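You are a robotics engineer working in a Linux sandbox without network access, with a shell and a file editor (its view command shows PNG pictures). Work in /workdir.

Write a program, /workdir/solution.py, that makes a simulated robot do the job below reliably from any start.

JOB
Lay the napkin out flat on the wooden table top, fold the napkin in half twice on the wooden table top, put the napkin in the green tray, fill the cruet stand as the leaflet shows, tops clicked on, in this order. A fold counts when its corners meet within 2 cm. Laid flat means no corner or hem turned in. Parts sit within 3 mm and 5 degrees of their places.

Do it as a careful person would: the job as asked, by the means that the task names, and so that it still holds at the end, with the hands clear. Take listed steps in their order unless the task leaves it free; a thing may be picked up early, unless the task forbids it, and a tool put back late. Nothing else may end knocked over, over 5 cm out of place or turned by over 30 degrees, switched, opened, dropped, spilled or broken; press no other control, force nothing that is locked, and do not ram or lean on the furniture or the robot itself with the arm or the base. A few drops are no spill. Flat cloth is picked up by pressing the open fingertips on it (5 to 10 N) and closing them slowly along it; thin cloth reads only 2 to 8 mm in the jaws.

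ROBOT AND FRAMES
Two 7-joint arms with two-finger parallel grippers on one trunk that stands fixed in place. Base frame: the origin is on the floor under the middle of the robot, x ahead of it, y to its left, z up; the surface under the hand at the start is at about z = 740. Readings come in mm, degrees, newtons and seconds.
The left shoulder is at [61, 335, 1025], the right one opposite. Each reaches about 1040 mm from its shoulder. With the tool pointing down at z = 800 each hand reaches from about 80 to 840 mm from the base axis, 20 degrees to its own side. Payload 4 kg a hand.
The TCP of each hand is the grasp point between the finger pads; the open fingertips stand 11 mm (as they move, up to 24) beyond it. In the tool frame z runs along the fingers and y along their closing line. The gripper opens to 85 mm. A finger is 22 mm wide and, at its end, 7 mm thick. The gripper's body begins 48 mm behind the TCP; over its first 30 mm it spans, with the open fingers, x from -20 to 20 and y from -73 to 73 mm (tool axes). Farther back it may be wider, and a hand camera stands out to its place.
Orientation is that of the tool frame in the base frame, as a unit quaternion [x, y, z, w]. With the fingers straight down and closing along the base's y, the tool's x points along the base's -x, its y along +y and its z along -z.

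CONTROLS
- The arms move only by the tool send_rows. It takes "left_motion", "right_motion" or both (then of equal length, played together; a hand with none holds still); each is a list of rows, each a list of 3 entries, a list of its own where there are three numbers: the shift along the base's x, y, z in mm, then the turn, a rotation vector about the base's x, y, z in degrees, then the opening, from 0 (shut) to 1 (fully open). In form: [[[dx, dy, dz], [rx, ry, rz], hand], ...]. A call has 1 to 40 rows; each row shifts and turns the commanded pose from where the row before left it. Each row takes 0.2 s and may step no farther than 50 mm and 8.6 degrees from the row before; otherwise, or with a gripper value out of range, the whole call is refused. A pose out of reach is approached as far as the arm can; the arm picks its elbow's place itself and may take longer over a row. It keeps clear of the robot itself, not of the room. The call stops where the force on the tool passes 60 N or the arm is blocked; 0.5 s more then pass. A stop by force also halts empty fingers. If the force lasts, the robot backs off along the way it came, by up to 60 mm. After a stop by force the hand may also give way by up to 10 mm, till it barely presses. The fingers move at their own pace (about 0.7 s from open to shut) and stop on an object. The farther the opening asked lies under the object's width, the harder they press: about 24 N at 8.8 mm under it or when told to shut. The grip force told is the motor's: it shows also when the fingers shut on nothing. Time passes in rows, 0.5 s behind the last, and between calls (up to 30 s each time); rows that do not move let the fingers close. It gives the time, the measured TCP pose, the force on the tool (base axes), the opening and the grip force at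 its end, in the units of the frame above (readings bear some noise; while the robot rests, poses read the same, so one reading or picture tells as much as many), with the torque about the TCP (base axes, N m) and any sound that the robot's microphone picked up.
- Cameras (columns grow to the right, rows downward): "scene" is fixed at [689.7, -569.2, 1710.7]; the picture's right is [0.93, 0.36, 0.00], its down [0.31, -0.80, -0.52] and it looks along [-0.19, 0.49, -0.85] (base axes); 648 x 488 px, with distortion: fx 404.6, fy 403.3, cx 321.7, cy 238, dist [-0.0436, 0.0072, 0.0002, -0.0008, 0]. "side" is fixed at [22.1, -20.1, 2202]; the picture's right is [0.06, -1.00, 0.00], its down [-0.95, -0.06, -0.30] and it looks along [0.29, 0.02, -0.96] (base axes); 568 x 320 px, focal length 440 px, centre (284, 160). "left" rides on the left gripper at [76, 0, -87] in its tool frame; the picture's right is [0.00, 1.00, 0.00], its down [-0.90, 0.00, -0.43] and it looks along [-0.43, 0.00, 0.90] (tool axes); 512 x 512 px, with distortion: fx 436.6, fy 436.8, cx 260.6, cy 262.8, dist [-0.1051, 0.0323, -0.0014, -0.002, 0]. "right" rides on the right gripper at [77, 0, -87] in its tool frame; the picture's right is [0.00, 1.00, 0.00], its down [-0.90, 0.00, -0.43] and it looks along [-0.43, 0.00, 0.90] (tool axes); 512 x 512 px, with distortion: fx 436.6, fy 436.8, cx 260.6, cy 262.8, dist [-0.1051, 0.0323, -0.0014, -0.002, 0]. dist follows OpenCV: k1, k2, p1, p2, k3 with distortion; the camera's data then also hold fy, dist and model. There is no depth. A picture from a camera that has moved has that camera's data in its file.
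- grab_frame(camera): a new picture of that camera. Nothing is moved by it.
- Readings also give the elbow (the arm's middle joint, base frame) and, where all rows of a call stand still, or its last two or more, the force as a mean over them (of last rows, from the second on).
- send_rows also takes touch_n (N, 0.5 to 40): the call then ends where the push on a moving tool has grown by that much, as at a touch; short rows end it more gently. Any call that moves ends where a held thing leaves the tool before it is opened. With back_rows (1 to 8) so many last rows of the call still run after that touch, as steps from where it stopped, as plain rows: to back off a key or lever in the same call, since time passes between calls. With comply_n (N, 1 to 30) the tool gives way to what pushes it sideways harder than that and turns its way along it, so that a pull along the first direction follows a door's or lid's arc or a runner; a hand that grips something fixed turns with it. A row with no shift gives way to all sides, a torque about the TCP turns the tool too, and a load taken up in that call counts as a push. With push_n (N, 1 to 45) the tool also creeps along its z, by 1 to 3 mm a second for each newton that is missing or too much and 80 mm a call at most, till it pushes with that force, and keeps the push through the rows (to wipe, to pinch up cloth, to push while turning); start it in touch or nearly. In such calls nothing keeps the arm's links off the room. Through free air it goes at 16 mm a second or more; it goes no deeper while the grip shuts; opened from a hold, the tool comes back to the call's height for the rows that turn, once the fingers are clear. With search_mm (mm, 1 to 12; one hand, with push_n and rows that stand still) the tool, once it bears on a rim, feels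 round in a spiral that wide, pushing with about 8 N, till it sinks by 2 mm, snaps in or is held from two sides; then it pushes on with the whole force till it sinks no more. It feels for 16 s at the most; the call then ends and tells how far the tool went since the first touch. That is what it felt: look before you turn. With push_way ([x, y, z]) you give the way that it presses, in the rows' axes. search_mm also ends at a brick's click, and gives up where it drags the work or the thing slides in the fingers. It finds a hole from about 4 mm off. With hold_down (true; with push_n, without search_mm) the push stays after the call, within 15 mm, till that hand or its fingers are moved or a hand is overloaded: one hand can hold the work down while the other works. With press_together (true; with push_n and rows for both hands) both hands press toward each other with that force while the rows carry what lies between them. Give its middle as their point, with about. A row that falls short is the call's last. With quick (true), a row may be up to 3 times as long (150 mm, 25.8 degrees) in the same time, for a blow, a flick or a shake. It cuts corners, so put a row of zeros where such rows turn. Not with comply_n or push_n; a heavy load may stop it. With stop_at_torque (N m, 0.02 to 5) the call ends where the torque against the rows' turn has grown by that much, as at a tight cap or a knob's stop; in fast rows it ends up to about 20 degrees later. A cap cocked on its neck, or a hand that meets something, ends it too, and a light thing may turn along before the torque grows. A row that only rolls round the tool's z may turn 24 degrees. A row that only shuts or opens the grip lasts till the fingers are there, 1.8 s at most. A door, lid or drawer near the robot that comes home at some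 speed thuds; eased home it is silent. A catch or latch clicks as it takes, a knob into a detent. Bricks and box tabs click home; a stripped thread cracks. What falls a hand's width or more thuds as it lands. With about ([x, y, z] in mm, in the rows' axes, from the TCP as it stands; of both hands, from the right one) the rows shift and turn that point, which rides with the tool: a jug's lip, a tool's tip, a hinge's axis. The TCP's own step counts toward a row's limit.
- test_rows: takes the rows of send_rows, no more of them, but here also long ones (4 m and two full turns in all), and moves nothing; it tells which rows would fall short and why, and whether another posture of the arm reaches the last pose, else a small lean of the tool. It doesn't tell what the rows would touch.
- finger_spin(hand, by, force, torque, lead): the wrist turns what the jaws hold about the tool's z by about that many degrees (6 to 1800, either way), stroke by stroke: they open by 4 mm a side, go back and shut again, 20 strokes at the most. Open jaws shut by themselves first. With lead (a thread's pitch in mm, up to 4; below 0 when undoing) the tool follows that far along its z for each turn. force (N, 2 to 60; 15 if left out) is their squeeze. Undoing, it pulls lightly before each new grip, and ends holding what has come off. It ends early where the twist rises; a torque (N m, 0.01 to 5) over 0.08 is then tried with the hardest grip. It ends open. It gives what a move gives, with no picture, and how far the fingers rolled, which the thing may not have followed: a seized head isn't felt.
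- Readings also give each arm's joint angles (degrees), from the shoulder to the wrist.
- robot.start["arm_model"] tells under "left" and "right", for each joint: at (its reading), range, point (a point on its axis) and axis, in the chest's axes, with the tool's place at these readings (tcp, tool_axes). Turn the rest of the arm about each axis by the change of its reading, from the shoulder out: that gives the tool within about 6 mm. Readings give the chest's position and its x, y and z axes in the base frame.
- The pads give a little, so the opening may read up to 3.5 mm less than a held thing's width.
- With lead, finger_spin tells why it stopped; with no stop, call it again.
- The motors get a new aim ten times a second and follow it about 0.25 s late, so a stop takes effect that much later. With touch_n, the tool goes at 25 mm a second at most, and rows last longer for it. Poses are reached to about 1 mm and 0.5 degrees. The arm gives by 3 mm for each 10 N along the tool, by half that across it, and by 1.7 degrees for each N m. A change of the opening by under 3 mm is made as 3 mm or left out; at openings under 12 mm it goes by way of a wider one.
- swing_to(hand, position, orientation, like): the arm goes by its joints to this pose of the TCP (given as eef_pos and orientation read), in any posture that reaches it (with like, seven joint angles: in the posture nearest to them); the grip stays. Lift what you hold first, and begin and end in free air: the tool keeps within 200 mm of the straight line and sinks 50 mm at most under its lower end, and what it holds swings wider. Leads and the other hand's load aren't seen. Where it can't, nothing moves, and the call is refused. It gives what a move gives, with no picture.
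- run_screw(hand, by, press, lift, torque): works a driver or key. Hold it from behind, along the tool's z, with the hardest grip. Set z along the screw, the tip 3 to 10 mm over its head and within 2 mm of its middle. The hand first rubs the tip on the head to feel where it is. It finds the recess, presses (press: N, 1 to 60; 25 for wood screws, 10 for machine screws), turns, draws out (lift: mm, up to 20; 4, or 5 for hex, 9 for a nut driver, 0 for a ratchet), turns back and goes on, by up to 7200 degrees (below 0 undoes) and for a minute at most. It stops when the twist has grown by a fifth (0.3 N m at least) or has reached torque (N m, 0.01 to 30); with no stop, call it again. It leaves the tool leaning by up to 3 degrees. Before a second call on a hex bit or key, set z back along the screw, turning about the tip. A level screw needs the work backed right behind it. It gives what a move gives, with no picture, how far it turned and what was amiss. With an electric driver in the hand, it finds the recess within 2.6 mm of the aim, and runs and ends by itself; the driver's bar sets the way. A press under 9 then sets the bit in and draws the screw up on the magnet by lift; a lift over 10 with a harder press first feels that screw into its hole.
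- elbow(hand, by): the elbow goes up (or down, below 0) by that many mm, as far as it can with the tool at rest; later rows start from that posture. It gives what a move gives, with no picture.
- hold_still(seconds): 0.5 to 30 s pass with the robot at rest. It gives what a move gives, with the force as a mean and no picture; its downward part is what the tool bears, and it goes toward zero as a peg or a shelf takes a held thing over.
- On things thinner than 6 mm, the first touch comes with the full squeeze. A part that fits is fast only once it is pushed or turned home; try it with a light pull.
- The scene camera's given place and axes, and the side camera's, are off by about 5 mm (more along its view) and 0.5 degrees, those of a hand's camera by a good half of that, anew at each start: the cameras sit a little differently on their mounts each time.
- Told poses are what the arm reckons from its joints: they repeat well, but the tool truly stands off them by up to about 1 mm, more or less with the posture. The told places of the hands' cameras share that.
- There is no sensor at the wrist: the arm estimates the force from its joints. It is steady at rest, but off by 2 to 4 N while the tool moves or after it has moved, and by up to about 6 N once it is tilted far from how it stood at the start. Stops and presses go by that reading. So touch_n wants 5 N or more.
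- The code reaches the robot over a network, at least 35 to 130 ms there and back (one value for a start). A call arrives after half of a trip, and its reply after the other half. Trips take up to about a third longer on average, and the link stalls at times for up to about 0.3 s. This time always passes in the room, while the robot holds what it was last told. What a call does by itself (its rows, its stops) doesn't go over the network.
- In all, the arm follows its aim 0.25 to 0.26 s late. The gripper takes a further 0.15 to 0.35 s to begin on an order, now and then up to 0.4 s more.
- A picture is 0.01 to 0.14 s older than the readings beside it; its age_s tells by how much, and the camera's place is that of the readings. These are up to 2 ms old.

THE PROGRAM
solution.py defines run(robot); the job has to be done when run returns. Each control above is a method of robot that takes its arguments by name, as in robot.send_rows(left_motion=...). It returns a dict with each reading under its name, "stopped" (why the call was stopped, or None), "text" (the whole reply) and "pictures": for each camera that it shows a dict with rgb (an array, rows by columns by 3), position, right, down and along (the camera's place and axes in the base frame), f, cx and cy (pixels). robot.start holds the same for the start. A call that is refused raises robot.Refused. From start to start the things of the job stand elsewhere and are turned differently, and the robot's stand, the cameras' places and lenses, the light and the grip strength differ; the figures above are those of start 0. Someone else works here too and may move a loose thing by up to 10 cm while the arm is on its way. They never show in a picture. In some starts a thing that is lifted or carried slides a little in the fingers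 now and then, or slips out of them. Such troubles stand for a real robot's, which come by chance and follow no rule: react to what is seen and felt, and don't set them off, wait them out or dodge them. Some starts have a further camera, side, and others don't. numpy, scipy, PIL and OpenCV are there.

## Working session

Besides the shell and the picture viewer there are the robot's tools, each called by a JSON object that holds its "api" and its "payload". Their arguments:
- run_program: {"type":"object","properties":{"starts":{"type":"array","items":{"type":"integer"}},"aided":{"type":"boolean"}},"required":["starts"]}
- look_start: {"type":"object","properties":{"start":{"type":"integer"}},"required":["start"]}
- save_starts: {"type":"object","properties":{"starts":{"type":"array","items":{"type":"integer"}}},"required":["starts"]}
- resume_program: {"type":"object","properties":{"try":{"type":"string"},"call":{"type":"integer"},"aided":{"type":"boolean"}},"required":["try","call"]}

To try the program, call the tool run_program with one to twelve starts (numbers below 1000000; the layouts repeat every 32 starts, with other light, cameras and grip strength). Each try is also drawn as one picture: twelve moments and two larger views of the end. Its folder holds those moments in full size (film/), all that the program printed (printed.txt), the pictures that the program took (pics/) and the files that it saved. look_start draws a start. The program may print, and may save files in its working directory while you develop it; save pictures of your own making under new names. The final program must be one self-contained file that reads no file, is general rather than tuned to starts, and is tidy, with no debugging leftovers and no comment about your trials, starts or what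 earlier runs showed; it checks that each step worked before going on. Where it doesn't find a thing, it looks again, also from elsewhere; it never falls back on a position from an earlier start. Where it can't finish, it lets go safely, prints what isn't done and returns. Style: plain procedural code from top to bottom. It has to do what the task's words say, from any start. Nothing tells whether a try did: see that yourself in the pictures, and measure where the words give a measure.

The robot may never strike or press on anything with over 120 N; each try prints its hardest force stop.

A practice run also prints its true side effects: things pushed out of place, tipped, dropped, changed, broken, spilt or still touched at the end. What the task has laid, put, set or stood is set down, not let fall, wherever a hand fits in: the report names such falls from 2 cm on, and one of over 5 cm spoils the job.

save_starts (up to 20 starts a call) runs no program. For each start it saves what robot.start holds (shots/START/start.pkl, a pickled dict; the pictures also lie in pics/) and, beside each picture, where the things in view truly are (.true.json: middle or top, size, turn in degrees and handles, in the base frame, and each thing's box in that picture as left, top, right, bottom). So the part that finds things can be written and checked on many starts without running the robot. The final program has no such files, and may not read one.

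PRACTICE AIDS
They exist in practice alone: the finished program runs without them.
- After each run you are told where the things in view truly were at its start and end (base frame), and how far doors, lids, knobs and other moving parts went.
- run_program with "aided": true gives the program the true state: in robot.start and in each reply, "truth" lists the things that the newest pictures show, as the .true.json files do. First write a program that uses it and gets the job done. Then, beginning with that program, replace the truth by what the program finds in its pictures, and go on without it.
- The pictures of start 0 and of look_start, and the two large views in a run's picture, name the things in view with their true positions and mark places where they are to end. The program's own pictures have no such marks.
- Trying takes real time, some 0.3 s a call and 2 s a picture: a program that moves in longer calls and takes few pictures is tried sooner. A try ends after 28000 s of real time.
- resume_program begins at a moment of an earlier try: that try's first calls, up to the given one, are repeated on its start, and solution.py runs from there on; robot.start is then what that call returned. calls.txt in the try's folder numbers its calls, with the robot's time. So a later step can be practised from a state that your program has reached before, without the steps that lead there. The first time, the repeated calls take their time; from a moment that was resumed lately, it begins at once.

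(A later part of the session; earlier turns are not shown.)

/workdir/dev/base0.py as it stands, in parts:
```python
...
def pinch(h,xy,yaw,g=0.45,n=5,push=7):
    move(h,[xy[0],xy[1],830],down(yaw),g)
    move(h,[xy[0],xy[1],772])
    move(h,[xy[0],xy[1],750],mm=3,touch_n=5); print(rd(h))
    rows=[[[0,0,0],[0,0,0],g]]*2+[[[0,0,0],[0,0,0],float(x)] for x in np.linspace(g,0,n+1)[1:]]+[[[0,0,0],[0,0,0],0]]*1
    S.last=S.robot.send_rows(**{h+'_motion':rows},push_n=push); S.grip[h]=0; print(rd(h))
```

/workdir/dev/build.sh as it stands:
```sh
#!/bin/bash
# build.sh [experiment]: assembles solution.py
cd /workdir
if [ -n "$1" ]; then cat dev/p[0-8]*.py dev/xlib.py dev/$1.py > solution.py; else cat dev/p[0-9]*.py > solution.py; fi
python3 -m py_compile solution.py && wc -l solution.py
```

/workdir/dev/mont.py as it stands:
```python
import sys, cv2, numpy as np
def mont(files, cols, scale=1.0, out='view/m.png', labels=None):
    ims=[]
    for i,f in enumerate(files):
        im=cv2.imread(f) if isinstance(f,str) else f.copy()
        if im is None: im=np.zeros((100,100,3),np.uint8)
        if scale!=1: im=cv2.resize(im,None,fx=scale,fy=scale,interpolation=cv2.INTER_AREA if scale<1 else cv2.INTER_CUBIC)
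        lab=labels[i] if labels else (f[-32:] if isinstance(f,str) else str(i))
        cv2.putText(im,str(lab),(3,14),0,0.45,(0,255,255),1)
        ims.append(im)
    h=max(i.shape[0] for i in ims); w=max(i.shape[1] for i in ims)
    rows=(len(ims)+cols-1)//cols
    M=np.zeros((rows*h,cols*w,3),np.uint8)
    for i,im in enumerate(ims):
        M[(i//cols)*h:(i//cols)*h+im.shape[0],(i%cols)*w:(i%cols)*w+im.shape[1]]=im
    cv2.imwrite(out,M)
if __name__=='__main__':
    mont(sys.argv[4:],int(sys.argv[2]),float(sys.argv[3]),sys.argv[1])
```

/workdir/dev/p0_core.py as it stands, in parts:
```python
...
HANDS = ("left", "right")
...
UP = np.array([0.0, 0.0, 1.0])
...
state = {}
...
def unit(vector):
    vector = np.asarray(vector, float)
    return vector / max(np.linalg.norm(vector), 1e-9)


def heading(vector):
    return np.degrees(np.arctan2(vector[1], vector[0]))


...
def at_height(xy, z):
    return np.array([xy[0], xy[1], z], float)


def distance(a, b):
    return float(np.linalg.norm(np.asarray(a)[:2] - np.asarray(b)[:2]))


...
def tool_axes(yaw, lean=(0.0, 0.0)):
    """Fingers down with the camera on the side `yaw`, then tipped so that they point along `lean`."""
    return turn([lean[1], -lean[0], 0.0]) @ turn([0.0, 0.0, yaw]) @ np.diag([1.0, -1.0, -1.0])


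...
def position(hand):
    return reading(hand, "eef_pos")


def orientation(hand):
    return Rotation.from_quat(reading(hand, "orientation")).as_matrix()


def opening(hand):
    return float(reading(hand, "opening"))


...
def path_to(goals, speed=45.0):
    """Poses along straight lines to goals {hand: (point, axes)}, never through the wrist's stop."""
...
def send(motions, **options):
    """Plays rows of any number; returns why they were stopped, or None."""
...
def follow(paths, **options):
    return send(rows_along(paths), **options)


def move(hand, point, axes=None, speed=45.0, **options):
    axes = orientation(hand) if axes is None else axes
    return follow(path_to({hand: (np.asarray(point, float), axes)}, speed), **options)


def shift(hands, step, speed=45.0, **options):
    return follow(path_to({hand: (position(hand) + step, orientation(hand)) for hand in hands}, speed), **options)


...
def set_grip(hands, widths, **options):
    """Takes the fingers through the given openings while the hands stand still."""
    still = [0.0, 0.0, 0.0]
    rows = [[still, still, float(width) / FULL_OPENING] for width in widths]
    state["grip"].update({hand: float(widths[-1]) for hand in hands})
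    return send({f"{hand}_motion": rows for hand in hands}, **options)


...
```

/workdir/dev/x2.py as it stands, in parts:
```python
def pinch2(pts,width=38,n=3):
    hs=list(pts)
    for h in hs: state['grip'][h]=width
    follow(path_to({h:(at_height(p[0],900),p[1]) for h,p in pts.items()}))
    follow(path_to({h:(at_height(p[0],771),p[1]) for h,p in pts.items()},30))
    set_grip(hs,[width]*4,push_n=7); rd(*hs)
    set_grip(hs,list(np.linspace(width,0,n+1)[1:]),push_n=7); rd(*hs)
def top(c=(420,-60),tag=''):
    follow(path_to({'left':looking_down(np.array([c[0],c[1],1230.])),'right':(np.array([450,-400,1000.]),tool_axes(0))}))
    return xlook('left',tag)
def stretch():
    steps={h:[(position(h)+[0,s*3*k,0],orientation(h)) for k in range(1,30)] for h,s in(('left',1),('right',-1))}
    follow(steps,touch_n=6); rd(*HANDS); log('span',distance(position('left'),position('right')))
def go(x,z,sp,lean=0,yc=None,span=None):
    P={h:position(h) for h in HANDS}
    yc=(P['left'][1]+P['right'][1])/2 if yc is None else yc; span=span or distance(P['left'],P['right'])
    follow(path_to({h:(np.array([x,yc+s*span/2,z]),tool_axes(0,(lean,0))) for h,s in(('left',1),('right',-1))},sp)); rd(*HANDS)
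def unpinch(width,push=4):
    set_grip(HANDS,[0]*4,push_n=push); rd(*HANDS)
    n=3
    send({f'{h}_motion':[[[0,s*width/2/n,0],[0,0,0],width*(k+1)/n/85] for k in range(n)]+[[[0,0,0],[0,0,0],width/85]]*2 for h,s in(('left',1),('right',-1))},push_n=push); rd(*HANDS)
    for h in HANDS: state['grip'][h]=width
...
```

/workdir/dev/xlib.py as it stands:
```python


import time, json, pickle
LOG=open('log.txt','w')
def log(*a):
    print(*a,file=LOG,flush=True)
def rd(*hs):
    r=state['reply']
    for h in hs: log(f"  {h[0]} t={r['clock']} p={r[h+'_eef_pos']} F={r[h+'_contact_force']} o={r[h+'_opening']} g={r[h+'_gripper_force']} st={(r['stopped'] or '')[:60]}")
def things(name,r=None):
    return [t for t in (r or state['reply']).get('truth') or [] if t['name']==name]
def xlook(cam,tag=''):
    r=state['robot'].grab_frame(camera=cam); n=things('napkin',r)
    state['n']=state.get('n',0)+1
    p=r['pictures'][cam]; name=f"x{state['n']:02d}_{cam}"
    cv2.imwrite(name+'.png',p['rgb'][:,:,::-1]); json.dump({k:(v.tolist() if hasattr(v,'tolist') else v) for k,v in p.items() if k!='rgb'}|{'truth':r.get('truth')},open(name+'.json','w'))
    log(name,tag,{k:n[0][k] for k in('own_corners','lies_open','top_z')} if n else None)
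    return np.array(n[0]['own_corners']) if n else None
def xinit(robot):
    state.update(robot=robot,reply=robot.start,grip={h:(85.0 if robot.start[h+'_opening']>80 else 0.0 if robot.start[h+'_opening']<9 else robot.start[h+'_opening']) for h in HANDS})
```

```bash
cd /workdir; python3 - <<'E'
s=open('dev/xcloth.py').read()
s=s.replace("set_grip(hs,[width]*4,push_n=7); rd(*hs)","set_grip(hs,[width]*7,push_n=8); rd(*hs)")
s=s.replace("set_grip(hs,list(np.linspace(width,0,n+1)[1:]),push_n=7); rd(*hs)","set_grip(hs,list(np.linspace(width,0,n+1)[1:]),push_n=7); rd(*hs)\n    shift(hs,UP*12,10); rd(*hs)\n    assert all(opening(h)>0.7 for h in hs)")
open('dev/xcloth.py','w').write(s)
E
(cat dev/xcloth.py; cat <<'E'
def run(robot):
    xinit(robot); C=xlook('left')
    move('left',[450,100,1000],tool_axes(0))
    e=unit(C[3][:2]-C[0][:2]); n=np.array([e[1],-e[0]]); yaw=heading(e)-90
    pinch2({'left':(C[3][:2]-e*28+n*14,tool_axes(yaw)),'right':(C[0][:2]+e*28+n*14,tool_axes(yaw))},38,5)
    go(480,1100,35,yc=-55,span=205); stretch(); sp=distance(position('left'),position('right'))-4
    k=dict(yc=-55,span=sp)
    go(610,1085,40,**k); go(600,1050,30,**k); go(320,780,25,**k); go(290,769,15,**k)
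    unpinch(38); shift(HANDS,UP*120)
    for h in HANDS: state['grip'][h]=85
    C=top((400,-60))
    move('left',[450,100,1000],tool_axes(0))
    a=(C[3]+C[2])[:2]/2; b=(C[0]+C[1])[:2]/2; e=unit(a-b); yaw=heading(e)
    pinch2({'left':(a-e*16,tool_axes(yaw-180)),'right':(b+e*16,tool_axes(yaw))},38,5)
    def by(dx,z,sp): follow(path_to({h:(np.array([position(h)[0]+dx,position(h)[1],z]),orientation(h)) for h in HANDS},sp)); rd(*HANDS)
    by(0,930,20); xlook('scene'); by(-40,930,20); by(10,905,10); xlook('scene'); by(140,778,15); by(20,772,10); xlook('scene')
    set_grip(HANDS,[12,24]); shift(HANDS,UP*120)
    for h in HANDS: state['grip'][h]=85
    top((430,-60))
E
) > dev/x2.py; dev/build.sh x2
```

```text
273 solution.py
```

{"api": "resume_program", "payload": {"try": "009_start2", "call": 42, "aided": true}}

```text
start 2: the program ran to its end; ended at 147 s after 36 calls; force stops 0; side effects: none; picture: runs/011_start2/film.png
truly, at the start (base frame, mm): napkin middle [413.0, -124.0, 754.0], its own corners [[389.0, -79.0, 741.0], [450.0, -66.0, 788.0], [554.0, -162.0, 741.0], [339.0, -196.0, 741.0]], 35% lying open; wooden table top top [585.0, -285.0, 740.0], turned -90.0 degrees; napkin tray top [332.0, 219.0, 745.0], turned -90.0 degrees; cruet stand middle [308.0, -381.0, 761.0], turned 27.0 degrees; oil cruet middle [474.0, -260.0, 794.0], turned 125.0 degrees; vinegar cruet middle [566.0, -471.0, 802.0], turned -141.0 degrees; cheese shaker middle [482.0, -365.0, 784.0], turned 81.0 degrees; chili shaker middle [475.0, -497.0, 784.0], turned 147.0 degrees; pourer middle [262.0, -571.0, 753.0], turned -100.0 degrees; pourer middle [379.0, -608.0, 753.0], turned 142.0 degrees; shaker top middle [454.0, -619.0, 748.0], turned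 133.0 degrees; shaker top middle [585.0, -614.0, 748.0], turned -24.0 degrees; white serving board middle [425.0, -425.0, 744.0], turned -90.0 degrees; green tray middle [332.0, 219.0, 751.0], turned -90.0 degrees; cruet leaflet middle [756.0, -264.0, 873.0], turned -93.0 degrees
truly, at the end (base frame, mm): napkin middle [488.0, -55.0, 742.0], its own corners [[415.0, -210.0, 743.0], [450.0, -208.0, 741.0], [450.0, 100.0, 741.0], [414.0, 99.0, 741.0]], 50% lying open; wooden table top top [585.0, -285.0, 740.0], turned -90.0 degrees; napkin tray top [332.0, 219.0, 745.0], turned -90.0 degrees; cruet stand middle [308.0, -381.0, 761.0], turned 27.0 degrees; oil cruet middle [474.0, -260.0, 794.0], turned 125.0 degrees; vinegar cruet middle [566.0, -471.0, 802.0], turned -141.0 degrees; cheese shaker middle [482.0, -365.0, 784.0], turned 81.0 degrees; chili shaker middle [475.0, -497.0, 784.0], turned 147.0 degrees; pourer middle [262.0, -571.0, 753.0], turned -100.0 degrees; pourer middle [379.0, -608.0, 753.0], turned 142.0 degrees; shaker top middle [454.0, -619.0, 748.0], turned 133.0 degrees; shaker top middle [585.0, -614.0, 748.0], turned -24.0 degrees; white serving board middle [425.0, -425.0, 744.0], turned -90.0 degrees; cruet leaflet middle [756.0, -264.0, 873.0], turned -93.0 degrees
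```

```bash
cd /workdir; d=$(ls -d runs/* | tail -1); cat $d/log.txt | cut -c1-170 | grep -v "st=$"; sed -n '2,7p' $d/log.txt; grep -A6 x02 $d/log.txt | tail -6;  python3 dev/mont.py view/a.png 3 1 $d/x02*.png $d/x04*.png $d/x06*.png
```

```text
x01_left  {'own_corners': [[306.0, -240.0, 741.0], [570.0, -211.0, 759.0], [589.0, 72.0, 758.0], [286.0, 70.0, 741.0]], 'lies_open': 0.9, 'top_z': 763.0}
  l t=103.7 p=[477.4, 59.6, 1098.4] F=[0.8, -2.3, -0.9] o=1.9 g=33.5 st=stopped in row 5 (left hand): the force on the tool changed 
  r t=103.7 p=[479.4, -166.9, 1098.4] F=[0.3, 0.6, -0.2] o=1.9 g=34.1 st=stopped in row 5 (left hand): the force on the tool changed 
span 226.50882984996412
x02_left  {'own_corners': [[273.0, -196.0, 743.0], [572.0, -200.0, 759.0], [580.0, 93.0, 757.0], [272.0, 90.0, 741.0]], 'lies_open': 0.92, 'top_z': 759.0}
x03_scene  {'own_corners': [[413.0, -204.0, 766.0], [440.0, -200.0, 775.0], [446.0, 93.0, 768.0], [413.0, 90.0, 765.0]], 'lies_open': 0.1, 'top_z': 922.0}
x04_scene  {'own_corners': [[390.0, -204.0, 741.0], [421.0, -196.0, 750.0], [413.0, 94.0, 744.0], [390.0, 91.0, 741.0]], 'lies_open': 0.12, 'top_z': 896.0}
x05_scene  {'own_corners': [[416.0, -210.0, 744.0], [451.0, -208.0, 741.0], [451.0, 100.0, 741.0], [415.0, 99.0, 742.0]], 'lies_open': 0.48, 'top_z': 763.0}
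x06_left  {'own_corners': [[415.0, -210.0, 743.0], [450.0, -208.0, 741.0], [450.0, 100.0, 741.0], [414.0, 99.0, 741.0]], 'lies_open': 0.5, 'top_z': 754.0}
  l t=90.0 p=[302.4, 42.1, 763.8] F=[0.6, -0.6, 7.1] o=38.1 g=0.8 st=
  r t=90.0 p=[318.5, -211.0, 763.9] F=[-1.0, 0.1, 6.3] o=38.1 g=0.4 st=
  l t=97.9 p=[303.9, 35.0, 765.6] F=[-0.9, -12.1, 5.5] o=6.7 g=9.8 st=
  r t=97.9 p=[318.6, -206.3, 765.5] F=[-3.3, 11.5, 9.3] o=6.1 g=9.8 st=
  l t=99.4 p=[304.1, 34.6, 774.1] F=[0.9, -12.8, -0.1] o=7.0 g=11.2 st=
  r t=99.4 p=[318.4, -206.0, 773.9] F=[-0.8, 12.3, -0.5] o=1.9 g=33.1 st=
  l t=125.8 p=[426.9, 75.4, 763.6] F=[0.1, -0.3, 7.4] o=38.1 g=1.4 st=
  r t=125.8 p=[423.2, -182.7, 763.9] F=[-1.5, -0.2, 7.9] o=38.4 g=0.8 st=
  l t=129.0 p=[427.8, 74.9, 765.2] F=[0.2, 0.1, 6.0] o=1.9 g=33.9 st=
  r t=129.0 p=[423.9, -182.7, 765.1] F=[-0.3, 0.8, 6.7] o=1.9 g=33.6 st=
  l t=129.9 p=[425.7, 74.9, 772.9] F=[1.8, 0.9, -1.8] o=1.9 g=33.7 st=
  r t=129.9 p=[422.4, -182.4, 774.0] F=[-1.6, 0.4, 0.2] o=1.9 g=33.2 st=
```

View /workdir/view/a.png

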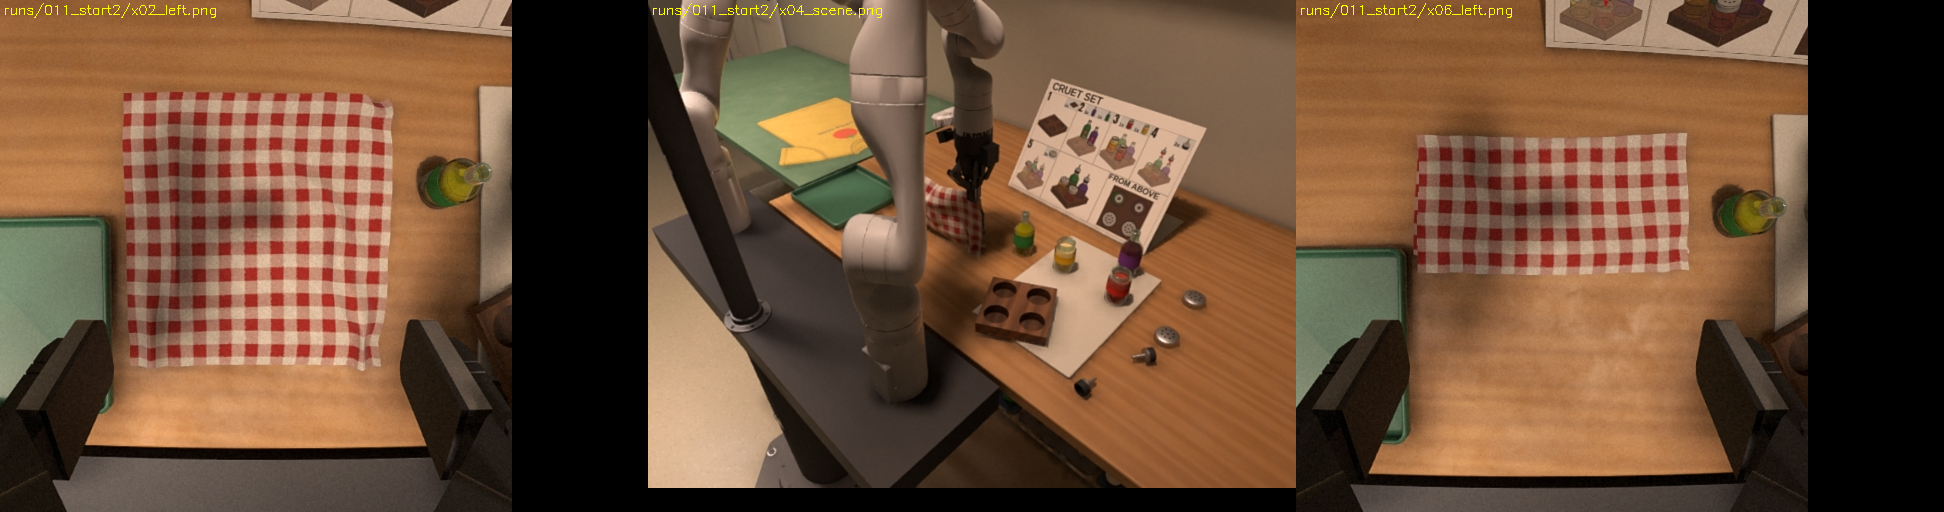

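```bash
cd /workdir
(cat dev/xcloth.py; cat <<'E'
def run(robot):
    xinit(robot); C=xlook('left'); L=['left']
    def by(dy,z,sp): move('left',[position('left')[0],position('left')[1]+dy,z],speed=sp); rd('left')
    move('left',[450,0,1000],tool_axes(0))
    pinch2({'left':(np.array([490,-55+15]),tool_axes(0))},45,5)
    by(0,930,20); xlook('scene'); by(40,930,20); by(-10,905,10); xlook('scene'); by(-130,780,15); by(-15,776,10); xlook('scene')
    set_grip(L,[12,24]); shift(L,UP*120)
    state['grip']['left']=85
    top((450,-60))
E
) > dev/x2.py; dev/build.sh x2; tail -1 runs/011_start2/calls.txt
```

```text
263 solution.py
78 146.5 s grab_frame
```

{"api": "resume_program", "payload": {"try": "011_start2", "call": 78, "aided": true}}

```text
start 2: the program ran to its end; ended at 177 s after 19 calls; force stops 0; side effects: none; picture: runs/012_start2/film.png
truly, at the start (base frame, mm): napkin middle [413.0, -124.0, 754.0], its own corners [[389.0, -79.0, 741.0], [450.0, -66.0, 788.0], [554.0, -162.0, 741.0], [339.0, -196.0, 741.0]], 35% lying open; wooden table top top [585.0, -285.0, 740.0], turned -90.0 degrees; napkin tray top [332.0, 219.0, 745.0], turned -90.0 degrees; cruet stand middle [308.0, -381.0, 761.0], turned 27.0 degrees; oil cruet middle [474.0, -260.0, 794.0], turned 125.0 degrees; vinegar cruet middle [566.0, -471.0, 802.0], turned -141.0 degrees; cheese shaker middle [482.0, -365.0, 784.0], turned 81.0 degrees; chili shaker middle [475.0, -497.0, 784.0], turned 147.0 degrees; pourer middle [262.0, -571.0, 753.0], turned -100.0 degrees; pourer middle [379.0, -608.0, 753.0], turned 142.0 degrees; shaker top middle [454.0, -619.0, 748.0], turned 133.0 degrees; shaker top middle [585.0, -614.0, 748.0], turned -24.0 degrees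; white serving board middle [425.0, -425.0, 744.0], turned -90.0 degrees; green tray middle [332.0, 219.0, 751.0], turned -90.0 degrees; cruet leaflet middle [756.0, -264.0, 873.0], turned -93.0 degrees
truly, at the end (base frame, mm): napkin middle [501.0, -94.0, 747.0], its own corners [[429.0, -26.0, 741.0], [491.0, -14.0, 749.0], [474.0, -20.0, 753.0], [446.0, -16.0, 765.0]], 27% lying open; wooden table top top [585.0, -285.0, 740.0], turned -90.0 degrees; napkin tray top [332.0, 219.0, 745.0], turned -90.0 degrees; cruet stand middle [308.0, -381.0, 761.0], turned 27.0 degrees; oil cruet middle [474.0, -260.0, 794.0], turned 125.0 degrees; vinegar cruet middle [566.0, -471.0, 802.0], turned -141.0 degrees; cheese shaker middle [482.0, -365.0, 784.0], turned 81.0 degrees; chili shaker middle [475.0, -497.0, 784.0], turned 147.0 degrees; pourer middle [262.0, -571.0, 753.0], turned -100.0 degrees; pourer middle [379.0, -608.0, 753.0], turned 142.0 degrees; shaker top middle [454.0, -619.0, 748.0], turned 133.0 degrees; shaker top middle [585.0, -614.0, 748.0], turned -24.0 degrees; white serving board middle [425.0, -425.0, 744.0], turned -90.0 degrees; cruet leaflet middle [756.0, -264.0, 873.0], turned -93.0 degrees
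```

```bash
cd /workdir; d=$(ls -d runs/* | tail -1); cat $d/log.txt | cut -c1-170;  python3 dev/mont.py view/a.png 3 1 $d/x02*.png $d/x03*.png $d/x05*.png
```

```text
x01_left  {'own_corners': [[415.0, -210.0, 743.0], [450.0, -208.0, 741.0], [450.0, 100.0, 741.0], [414.0, 99.0, 741.0]], 'lies_open': 0.5, 'top_z': 754.0}
  l t=153.5 p=[490.5, -41.2, 762.8] F=[-1.5, 1.4, 8.1] o=45.4 g=1.3 st=
  l t=160.8 p=[491.3, -40.9, 765.2] F=[-0.2, 2.7, 7.8] o=2.9 g=12.2 st=
  l t=161.7 p=[489.7, -40.7, 771.5] F=[1.0, -1.4, -1.2] o=2.6 g=11.8 st=
  l t=164.6 p=[489.8, -40.1, 929.3] F=[0.3, -1.9, -2.1] o=2.6 g=11.7 st=
x02_scene  {'own_corners': [[435.0, -60.0, 746.0], [491.0, -56.0, 741.0], [469.0, -22.0, 763.0], [444.0, -2.0, 774.0]], 'lies_open': 0.1, 'top_z': 937.0}
  l t=165.8 p=[489.7, -0.2, 930.2] F=[-0.5, -0.8, -1.8] o=2.6 g=11.3 st=
  l t=167.0 p=[489.5, -10.5, 905.2] F=[1.0, 0.6, -1.3] o=2.6 g=12.1 st=
x03_scene  {'own_corners': [[432.0, -22.0, 741.0], [497.0, -17.0, 741.0], [468.0, 5.0, 741.0], [443.0, 25.0, 749.0]], 'lies_open': 0.1, 'top_z': 914.0}
  l t=170.9 p=[489.8, -140.4, 780.9] F=[0.5, -0.7, -1.3] o=2.6 g=11.8 st=
  l t=171.9 p=[489.9, -155.1, 776.7] F=[-0.5, -0.8, 1.7] o=2.6 g=11.7 st=
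x04_scene  {'own_corners': [[429.0, -26.0, 741.0], [491.0, -14.0, 750.0], [475.0, -21.0, 754.0], [446.0, -17.0, 765.0]], 'lies_open': 0.24, 'top_z': 790.0}
x05_left  {'own_corners': [[429.0, -26.0, 741.0], [491.0, -14.0, 749.0], [474.0, -20.0, 753.0], [446.0, -16.0, 765.0]], 'lies_open': 0.27, 'top_z': 769.0}
```

View /workdir/view/a.png

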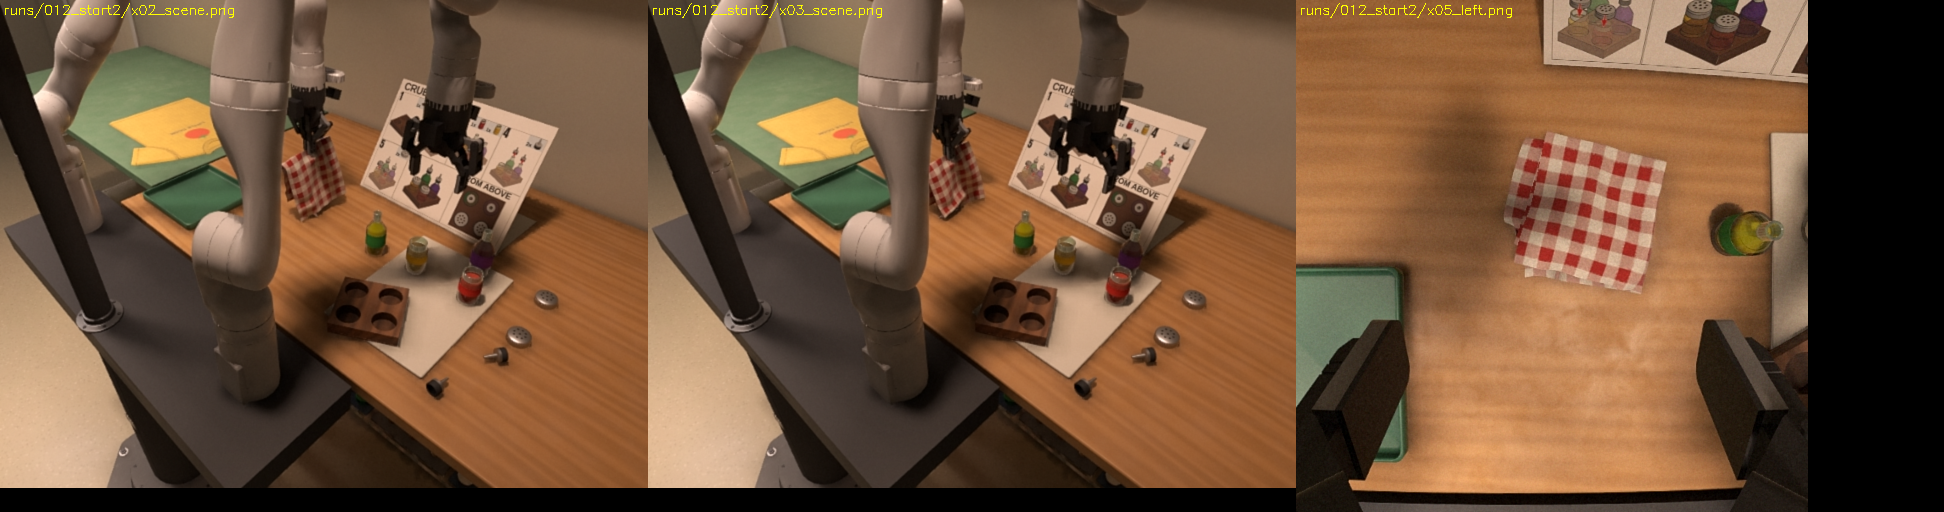

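```bash
cd /workdir
grep -n grab runs/011_start2/calls.txt | tail -7 | tr '\n' ';'
cat >> dev/xcloth.py <<'E'
def carry(step,sp,z=None):
    follow(path_to({h:(at_height(position(h)[:2]+step,position(h)[2] if z is None else z),orientation(h)) for h in HANDS},sp)); rd(*HANDS)
def pull(force=6):
    e=unit(at_height(position('left')-position('right'),0))
    follow({h:[(position(h)+e*s*2*k,orientation(h)) for k in range(1,12)] for h,s in(('left',1),('right',-1))},touch_n=force); rd(*HANDS); log('span',distance(position('left'),position('right')))
def away():
    shift(HANDS,UP*120)
    for h in HANDS: state['grip'][h]=85
def tcp_for(xy,axes): return xy-axes[:2,2]*24
E
(cat dev/xcloth.py; cat <<'E'
def run(robot):
    xinit(robot); C=xlook('left')[:,:2]
    move('left',[450,100,1000],tool_axes(0))
    e=unit(C[2]-C[1]); n=np.array([-e[1],e[0]]); yaw=heading(e)
    pinch2({'left':(C[2]-e*15+n*28,tool_axes(yaw-180)),'right':(C[1]+e*15+n*28,tool_axes(yaw))},38,5)
    carry(np.array([-150,0]),35,1080); pull()
    carry(np.array([-170,-55-(position('left')[1]+position('right')[1])/2]),40); carry(np.array([10,0]),30,1040); carry(np.array([275,0]),25,785); carry(np.array([10,0]),15,770)
    set_grip(HANDS,[0]*4,push_n=4); rd(*HANDS)
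    send({f'{h}_motion':[[[19/3,0,0],[0,0,0],38*(k+1)/3/85] for k in range(3)]+[[[0,0,0],[0,0,0],38/85]]*2 for h in HANDS},push_n=4); rd(*HANDS)
    for h in HANDS: state['grip'][h]=38
    away(); C=top((400,-60),'flat')[:,:2]
    move('left',[350,100,1000],tool_axes(0))
    a=(C[3]+C[0])/2; b=(C[1]+C[2])/2; e=unit(b-a); d=np.array([-e[1],e[0]]); yaw=heading(e)
    pinch2({'left':(a+e*16-d*14,tool_axes(yaw)),'right':(b-e*16-d*14,tool_axes(yaw))},38,5)
    carry(-d*30,20,940); pull(); carry(-d*45,20); xlook('scene'); carry(d*10,10,920); carry(d*150,15,778); carry(d*15,10,772)
    set_grip(HANDS,[12,24]); away(); C=top((400,-60),'fold1')[:,:2]
    move('left',[400,100,1000],tool_axes(0))
    a=(C[3]+C[0])/2; b=(C[1]+C[2])/2; e=unit(b-a); d=np.array([-e[1],e[0]]); yaw=heading(d); m=(a+b)/2-e*14
    A={'left':tool_axes(yaw,-d*12),'right':tool_axes(yaw-180,d*12)}
    pinch2({'left':(tcp_for(m+d*130,A['left']),A['left']),'right':(tcp_for(m+d*20,A['right']),A['right'])},42,5)
    carry(-e*30,20,940); carry(-e*45,20); xlook('scene'); carry(e*10,10,920); carry(e*150,15,781); carry(e*15,10,776)
    set_grip(HANDS,[12,24]); away(); C=top((400,-60),'fold2')[:,:2]
E
) > dev/x2.py; dev/build.sh x2
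```

```text
42:42 81.7 s grab_frame;43:43 81.7 s grab_frame;60:60 117.9 s grab_frame;68:68 132.1 s grab_frame;71:71 134.6 s grab_frame;74:74 139.7 s grab_frame;78:78 146.5 s grab_frame;285 solution.py
```

{"api": "resume_program", "payload": {"try": "011_start2", "call": 60, "aided": true}}

```text
start 2: the program crashed; ended at 167 s after 24 calls; force stops 0; side effects: napkin is still touched; picture: runs/013_start2/film.png
truly, at the start (base frame, mm): napkin middle [413.0, -124.0, 754.0], its own corners [[389.0, -79.0, 741.0], [450.0, -66.0, 788.0], [554.0, -162.0, 741.0], [339.0, -196.0, 741.0]], 35% lying open; wooden table top top [585.0, -285.0, 740.0], turned -90.0 degrees; napkin tray top [332.0, 219.0, 745.0], turned -90.0 degrees; cruet stand middle [308.0, -381.0, 761.0], turned 27.0 degrees; oil cruet middle [474.0, -260.0, 794.0], turned 125.0 degrees; vinegar cruet middle [566.0, -471.0, 802.0], turned -141.0 degrees; cheese shaker middle [482.0, -365.0, 784.0], turned 81.0 degrees; chili shaker middle [475.0, -497.0, 784.0], turned 147.0 degrees; pourer middle [262.0, -571.0, 753.0], turned -100.0 degrees; pourer middle [379.0, -608.0, 753.0], turned 142.0 degrees; shaker top middle [454.0, -619.0, 748.0], turned 133.0 degrees; shaker top middle [585.0, -614.0, 748.0], turned -24.0 degrees; white serving board middle [425.0, -425.0, 744.0], turned -90.0 degrees; green tray middle [332.0, 219.0, 751.0], turned -90.0 degrees; cruet leaflet middle [756.0, -264.0, 873.0], turned -93.0 degrees
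truly, at the end (base frame, mm): napkin middle [409.0, -53.0, 744.0], its own corners [[247.0, -184.0, 741.0], [560.0, -202.0, 748.0], [564.0, 89.0, 743.0], [253.0, 84.0, 741.0]], 87% lying open; wooden table top top [585.0, -285.0, 740.0], turned -90.0 degrees; napkin tray top [332.0, 219.0, 745.0], turned -90.0 degrees; cruet stand middle [308.0, -381.0, 761.0], turned 27.0 degrees; oil cruet middle [474.0, -260.0, 794.0], turned 125.0 degrees; vinegar cruet middle [566.0, -471.0, 802.0], turned -141.0 degrees; cheese shaker middle [482.0, -365.0, 784.0], turned 81.0 degrees; chili shaker middle [475.0, -497.0, 784.0], turned 147.0 degrees; pourer middle [262.0, -571.0, 753.0], turned -100.0 degrees; pourer middle [379.0, -608.0, 753.0], turned 142.0 degrees; shaker top middle [454.0, -619.0, 748.0], turned 133.0 degrees; shaker top middle [585.0, -614.0, 748.0], turned -24.0 degrees; cruet leaflet middle [756.0, -264.0, 873.0], turned -93.0 degrees; green tray middle [332.0, 219.0, 751.0], turned -90.0 degrees; white serving board middle [425.0, -425.0, 744.0], turned -90.0 degrees
Traceback (most recent call last):
  File "solution.py", line 277, in run
    pinch2({'left':(a+e*16-d*14,tool_axes(yaw)),'right':(b-e*16-d*14,tool_axes(yaw))},38,5)
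    ~~~~~~^^^^^^^^^^^^^^^^^^^^^^^^^^^^^^^^^^^^^^^^^^^^^^^^^^^^^^^^^^^^^^^^^^^^^^^^^^^^^^^^^
  File "solution.py", line 239, in pinch2
    assert all(opening(h)>0.7 for h in hs)
           ~~~^^^^^^^^^^^^^^^^^^^^^^^^^^^^
AssertionError
```

```bash
cd /workdir; d=$(ls -d runs/* | tail -1); cat $d/log.txt | cut -c1-170 | grep -v "st=$"; awk '{print $1,$2,$(NF-2)}' $d/log.txt | grep "o=" | tr '\n' ' ';  python3 dev/mont.py view/a.png 3 1 $d/x0*left.png
```

```text
x01_left  {'own_corners': [[273.0, -196.0, 743.0], [572.0, -200.0, 759.0], [580.0, 93.0, 757.0], [272.0, 90.0, 741.0]], 'lies_open': 0.92, 'top_z': 759.0}
  l t=134.7 p=[400.9, 84.1, 1080.0] F=[0.1, -0.5, -0.5] o=1.9 g=33.7 st=stopped in row 6 (left hand): the force on the tool changed 
  r t=134.7 p=[393.6, -190.9, 1080.3] F=[-0.9, 1.9, -0.1] o=1.9 g=24.8 st=stopped in row 6 (left hand): the force on the tool changed 
span 275.0968738462871
x02_left flat {'own_corners': [[255.0, -202.0, 743.0], [565.0, -201.0, 746.0], [566.0, 89.0, 741.0], [262.0, 103.0, 741.0]], 'lies_open': 0.9, 'top_z': 769.0}
l t=126.3 o=38.1 r t=126.3 o=38.1 l t=129.5 o=1.9 r t=129.5 o=1.9 l t=130.4 o=1.9 r t=130.4 o=1.9 l t=132.9 o=1.9 r t=132.9 o=1.9 l t=136.3 o=1.9 r t=136.3 o=1.9 l t=137.2 o=1.9 r t=137.2 o=1.9 l t=140.9 o=1.9 r t=140.9 o=1.9 l t=141.9 o=1.9 r t=141.9 o=1.9 l t=143.2 o=1.9 r t=143.2 o=1.9 l t=144.8 o=38.4 r t=144.8 o=38.4 l t=157.8 o=38.4 r t=157.8 o=38.4 l t=165.7 o=1.9 r t=165.7 o=0.0 l t=166.7 o=1.9 r t=166.7 o=0.0 
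```

```bash
cd /workdir; ls dev runs view | head -100
```

```text
dev:
base0.py
build.sh
cam.py
layout.py
mont.py
p0_core.py
truth.py
x1.py
x2.py
xcloth.py
xlib.py

runs:
003_start0
004_start0
005_start0
006_start1
006_start13
006_start4
006_start6
007_start2
008_start2
009_start2
010_start2
011_start2
012_start2
013_start2

view:
a.png
b.png
```

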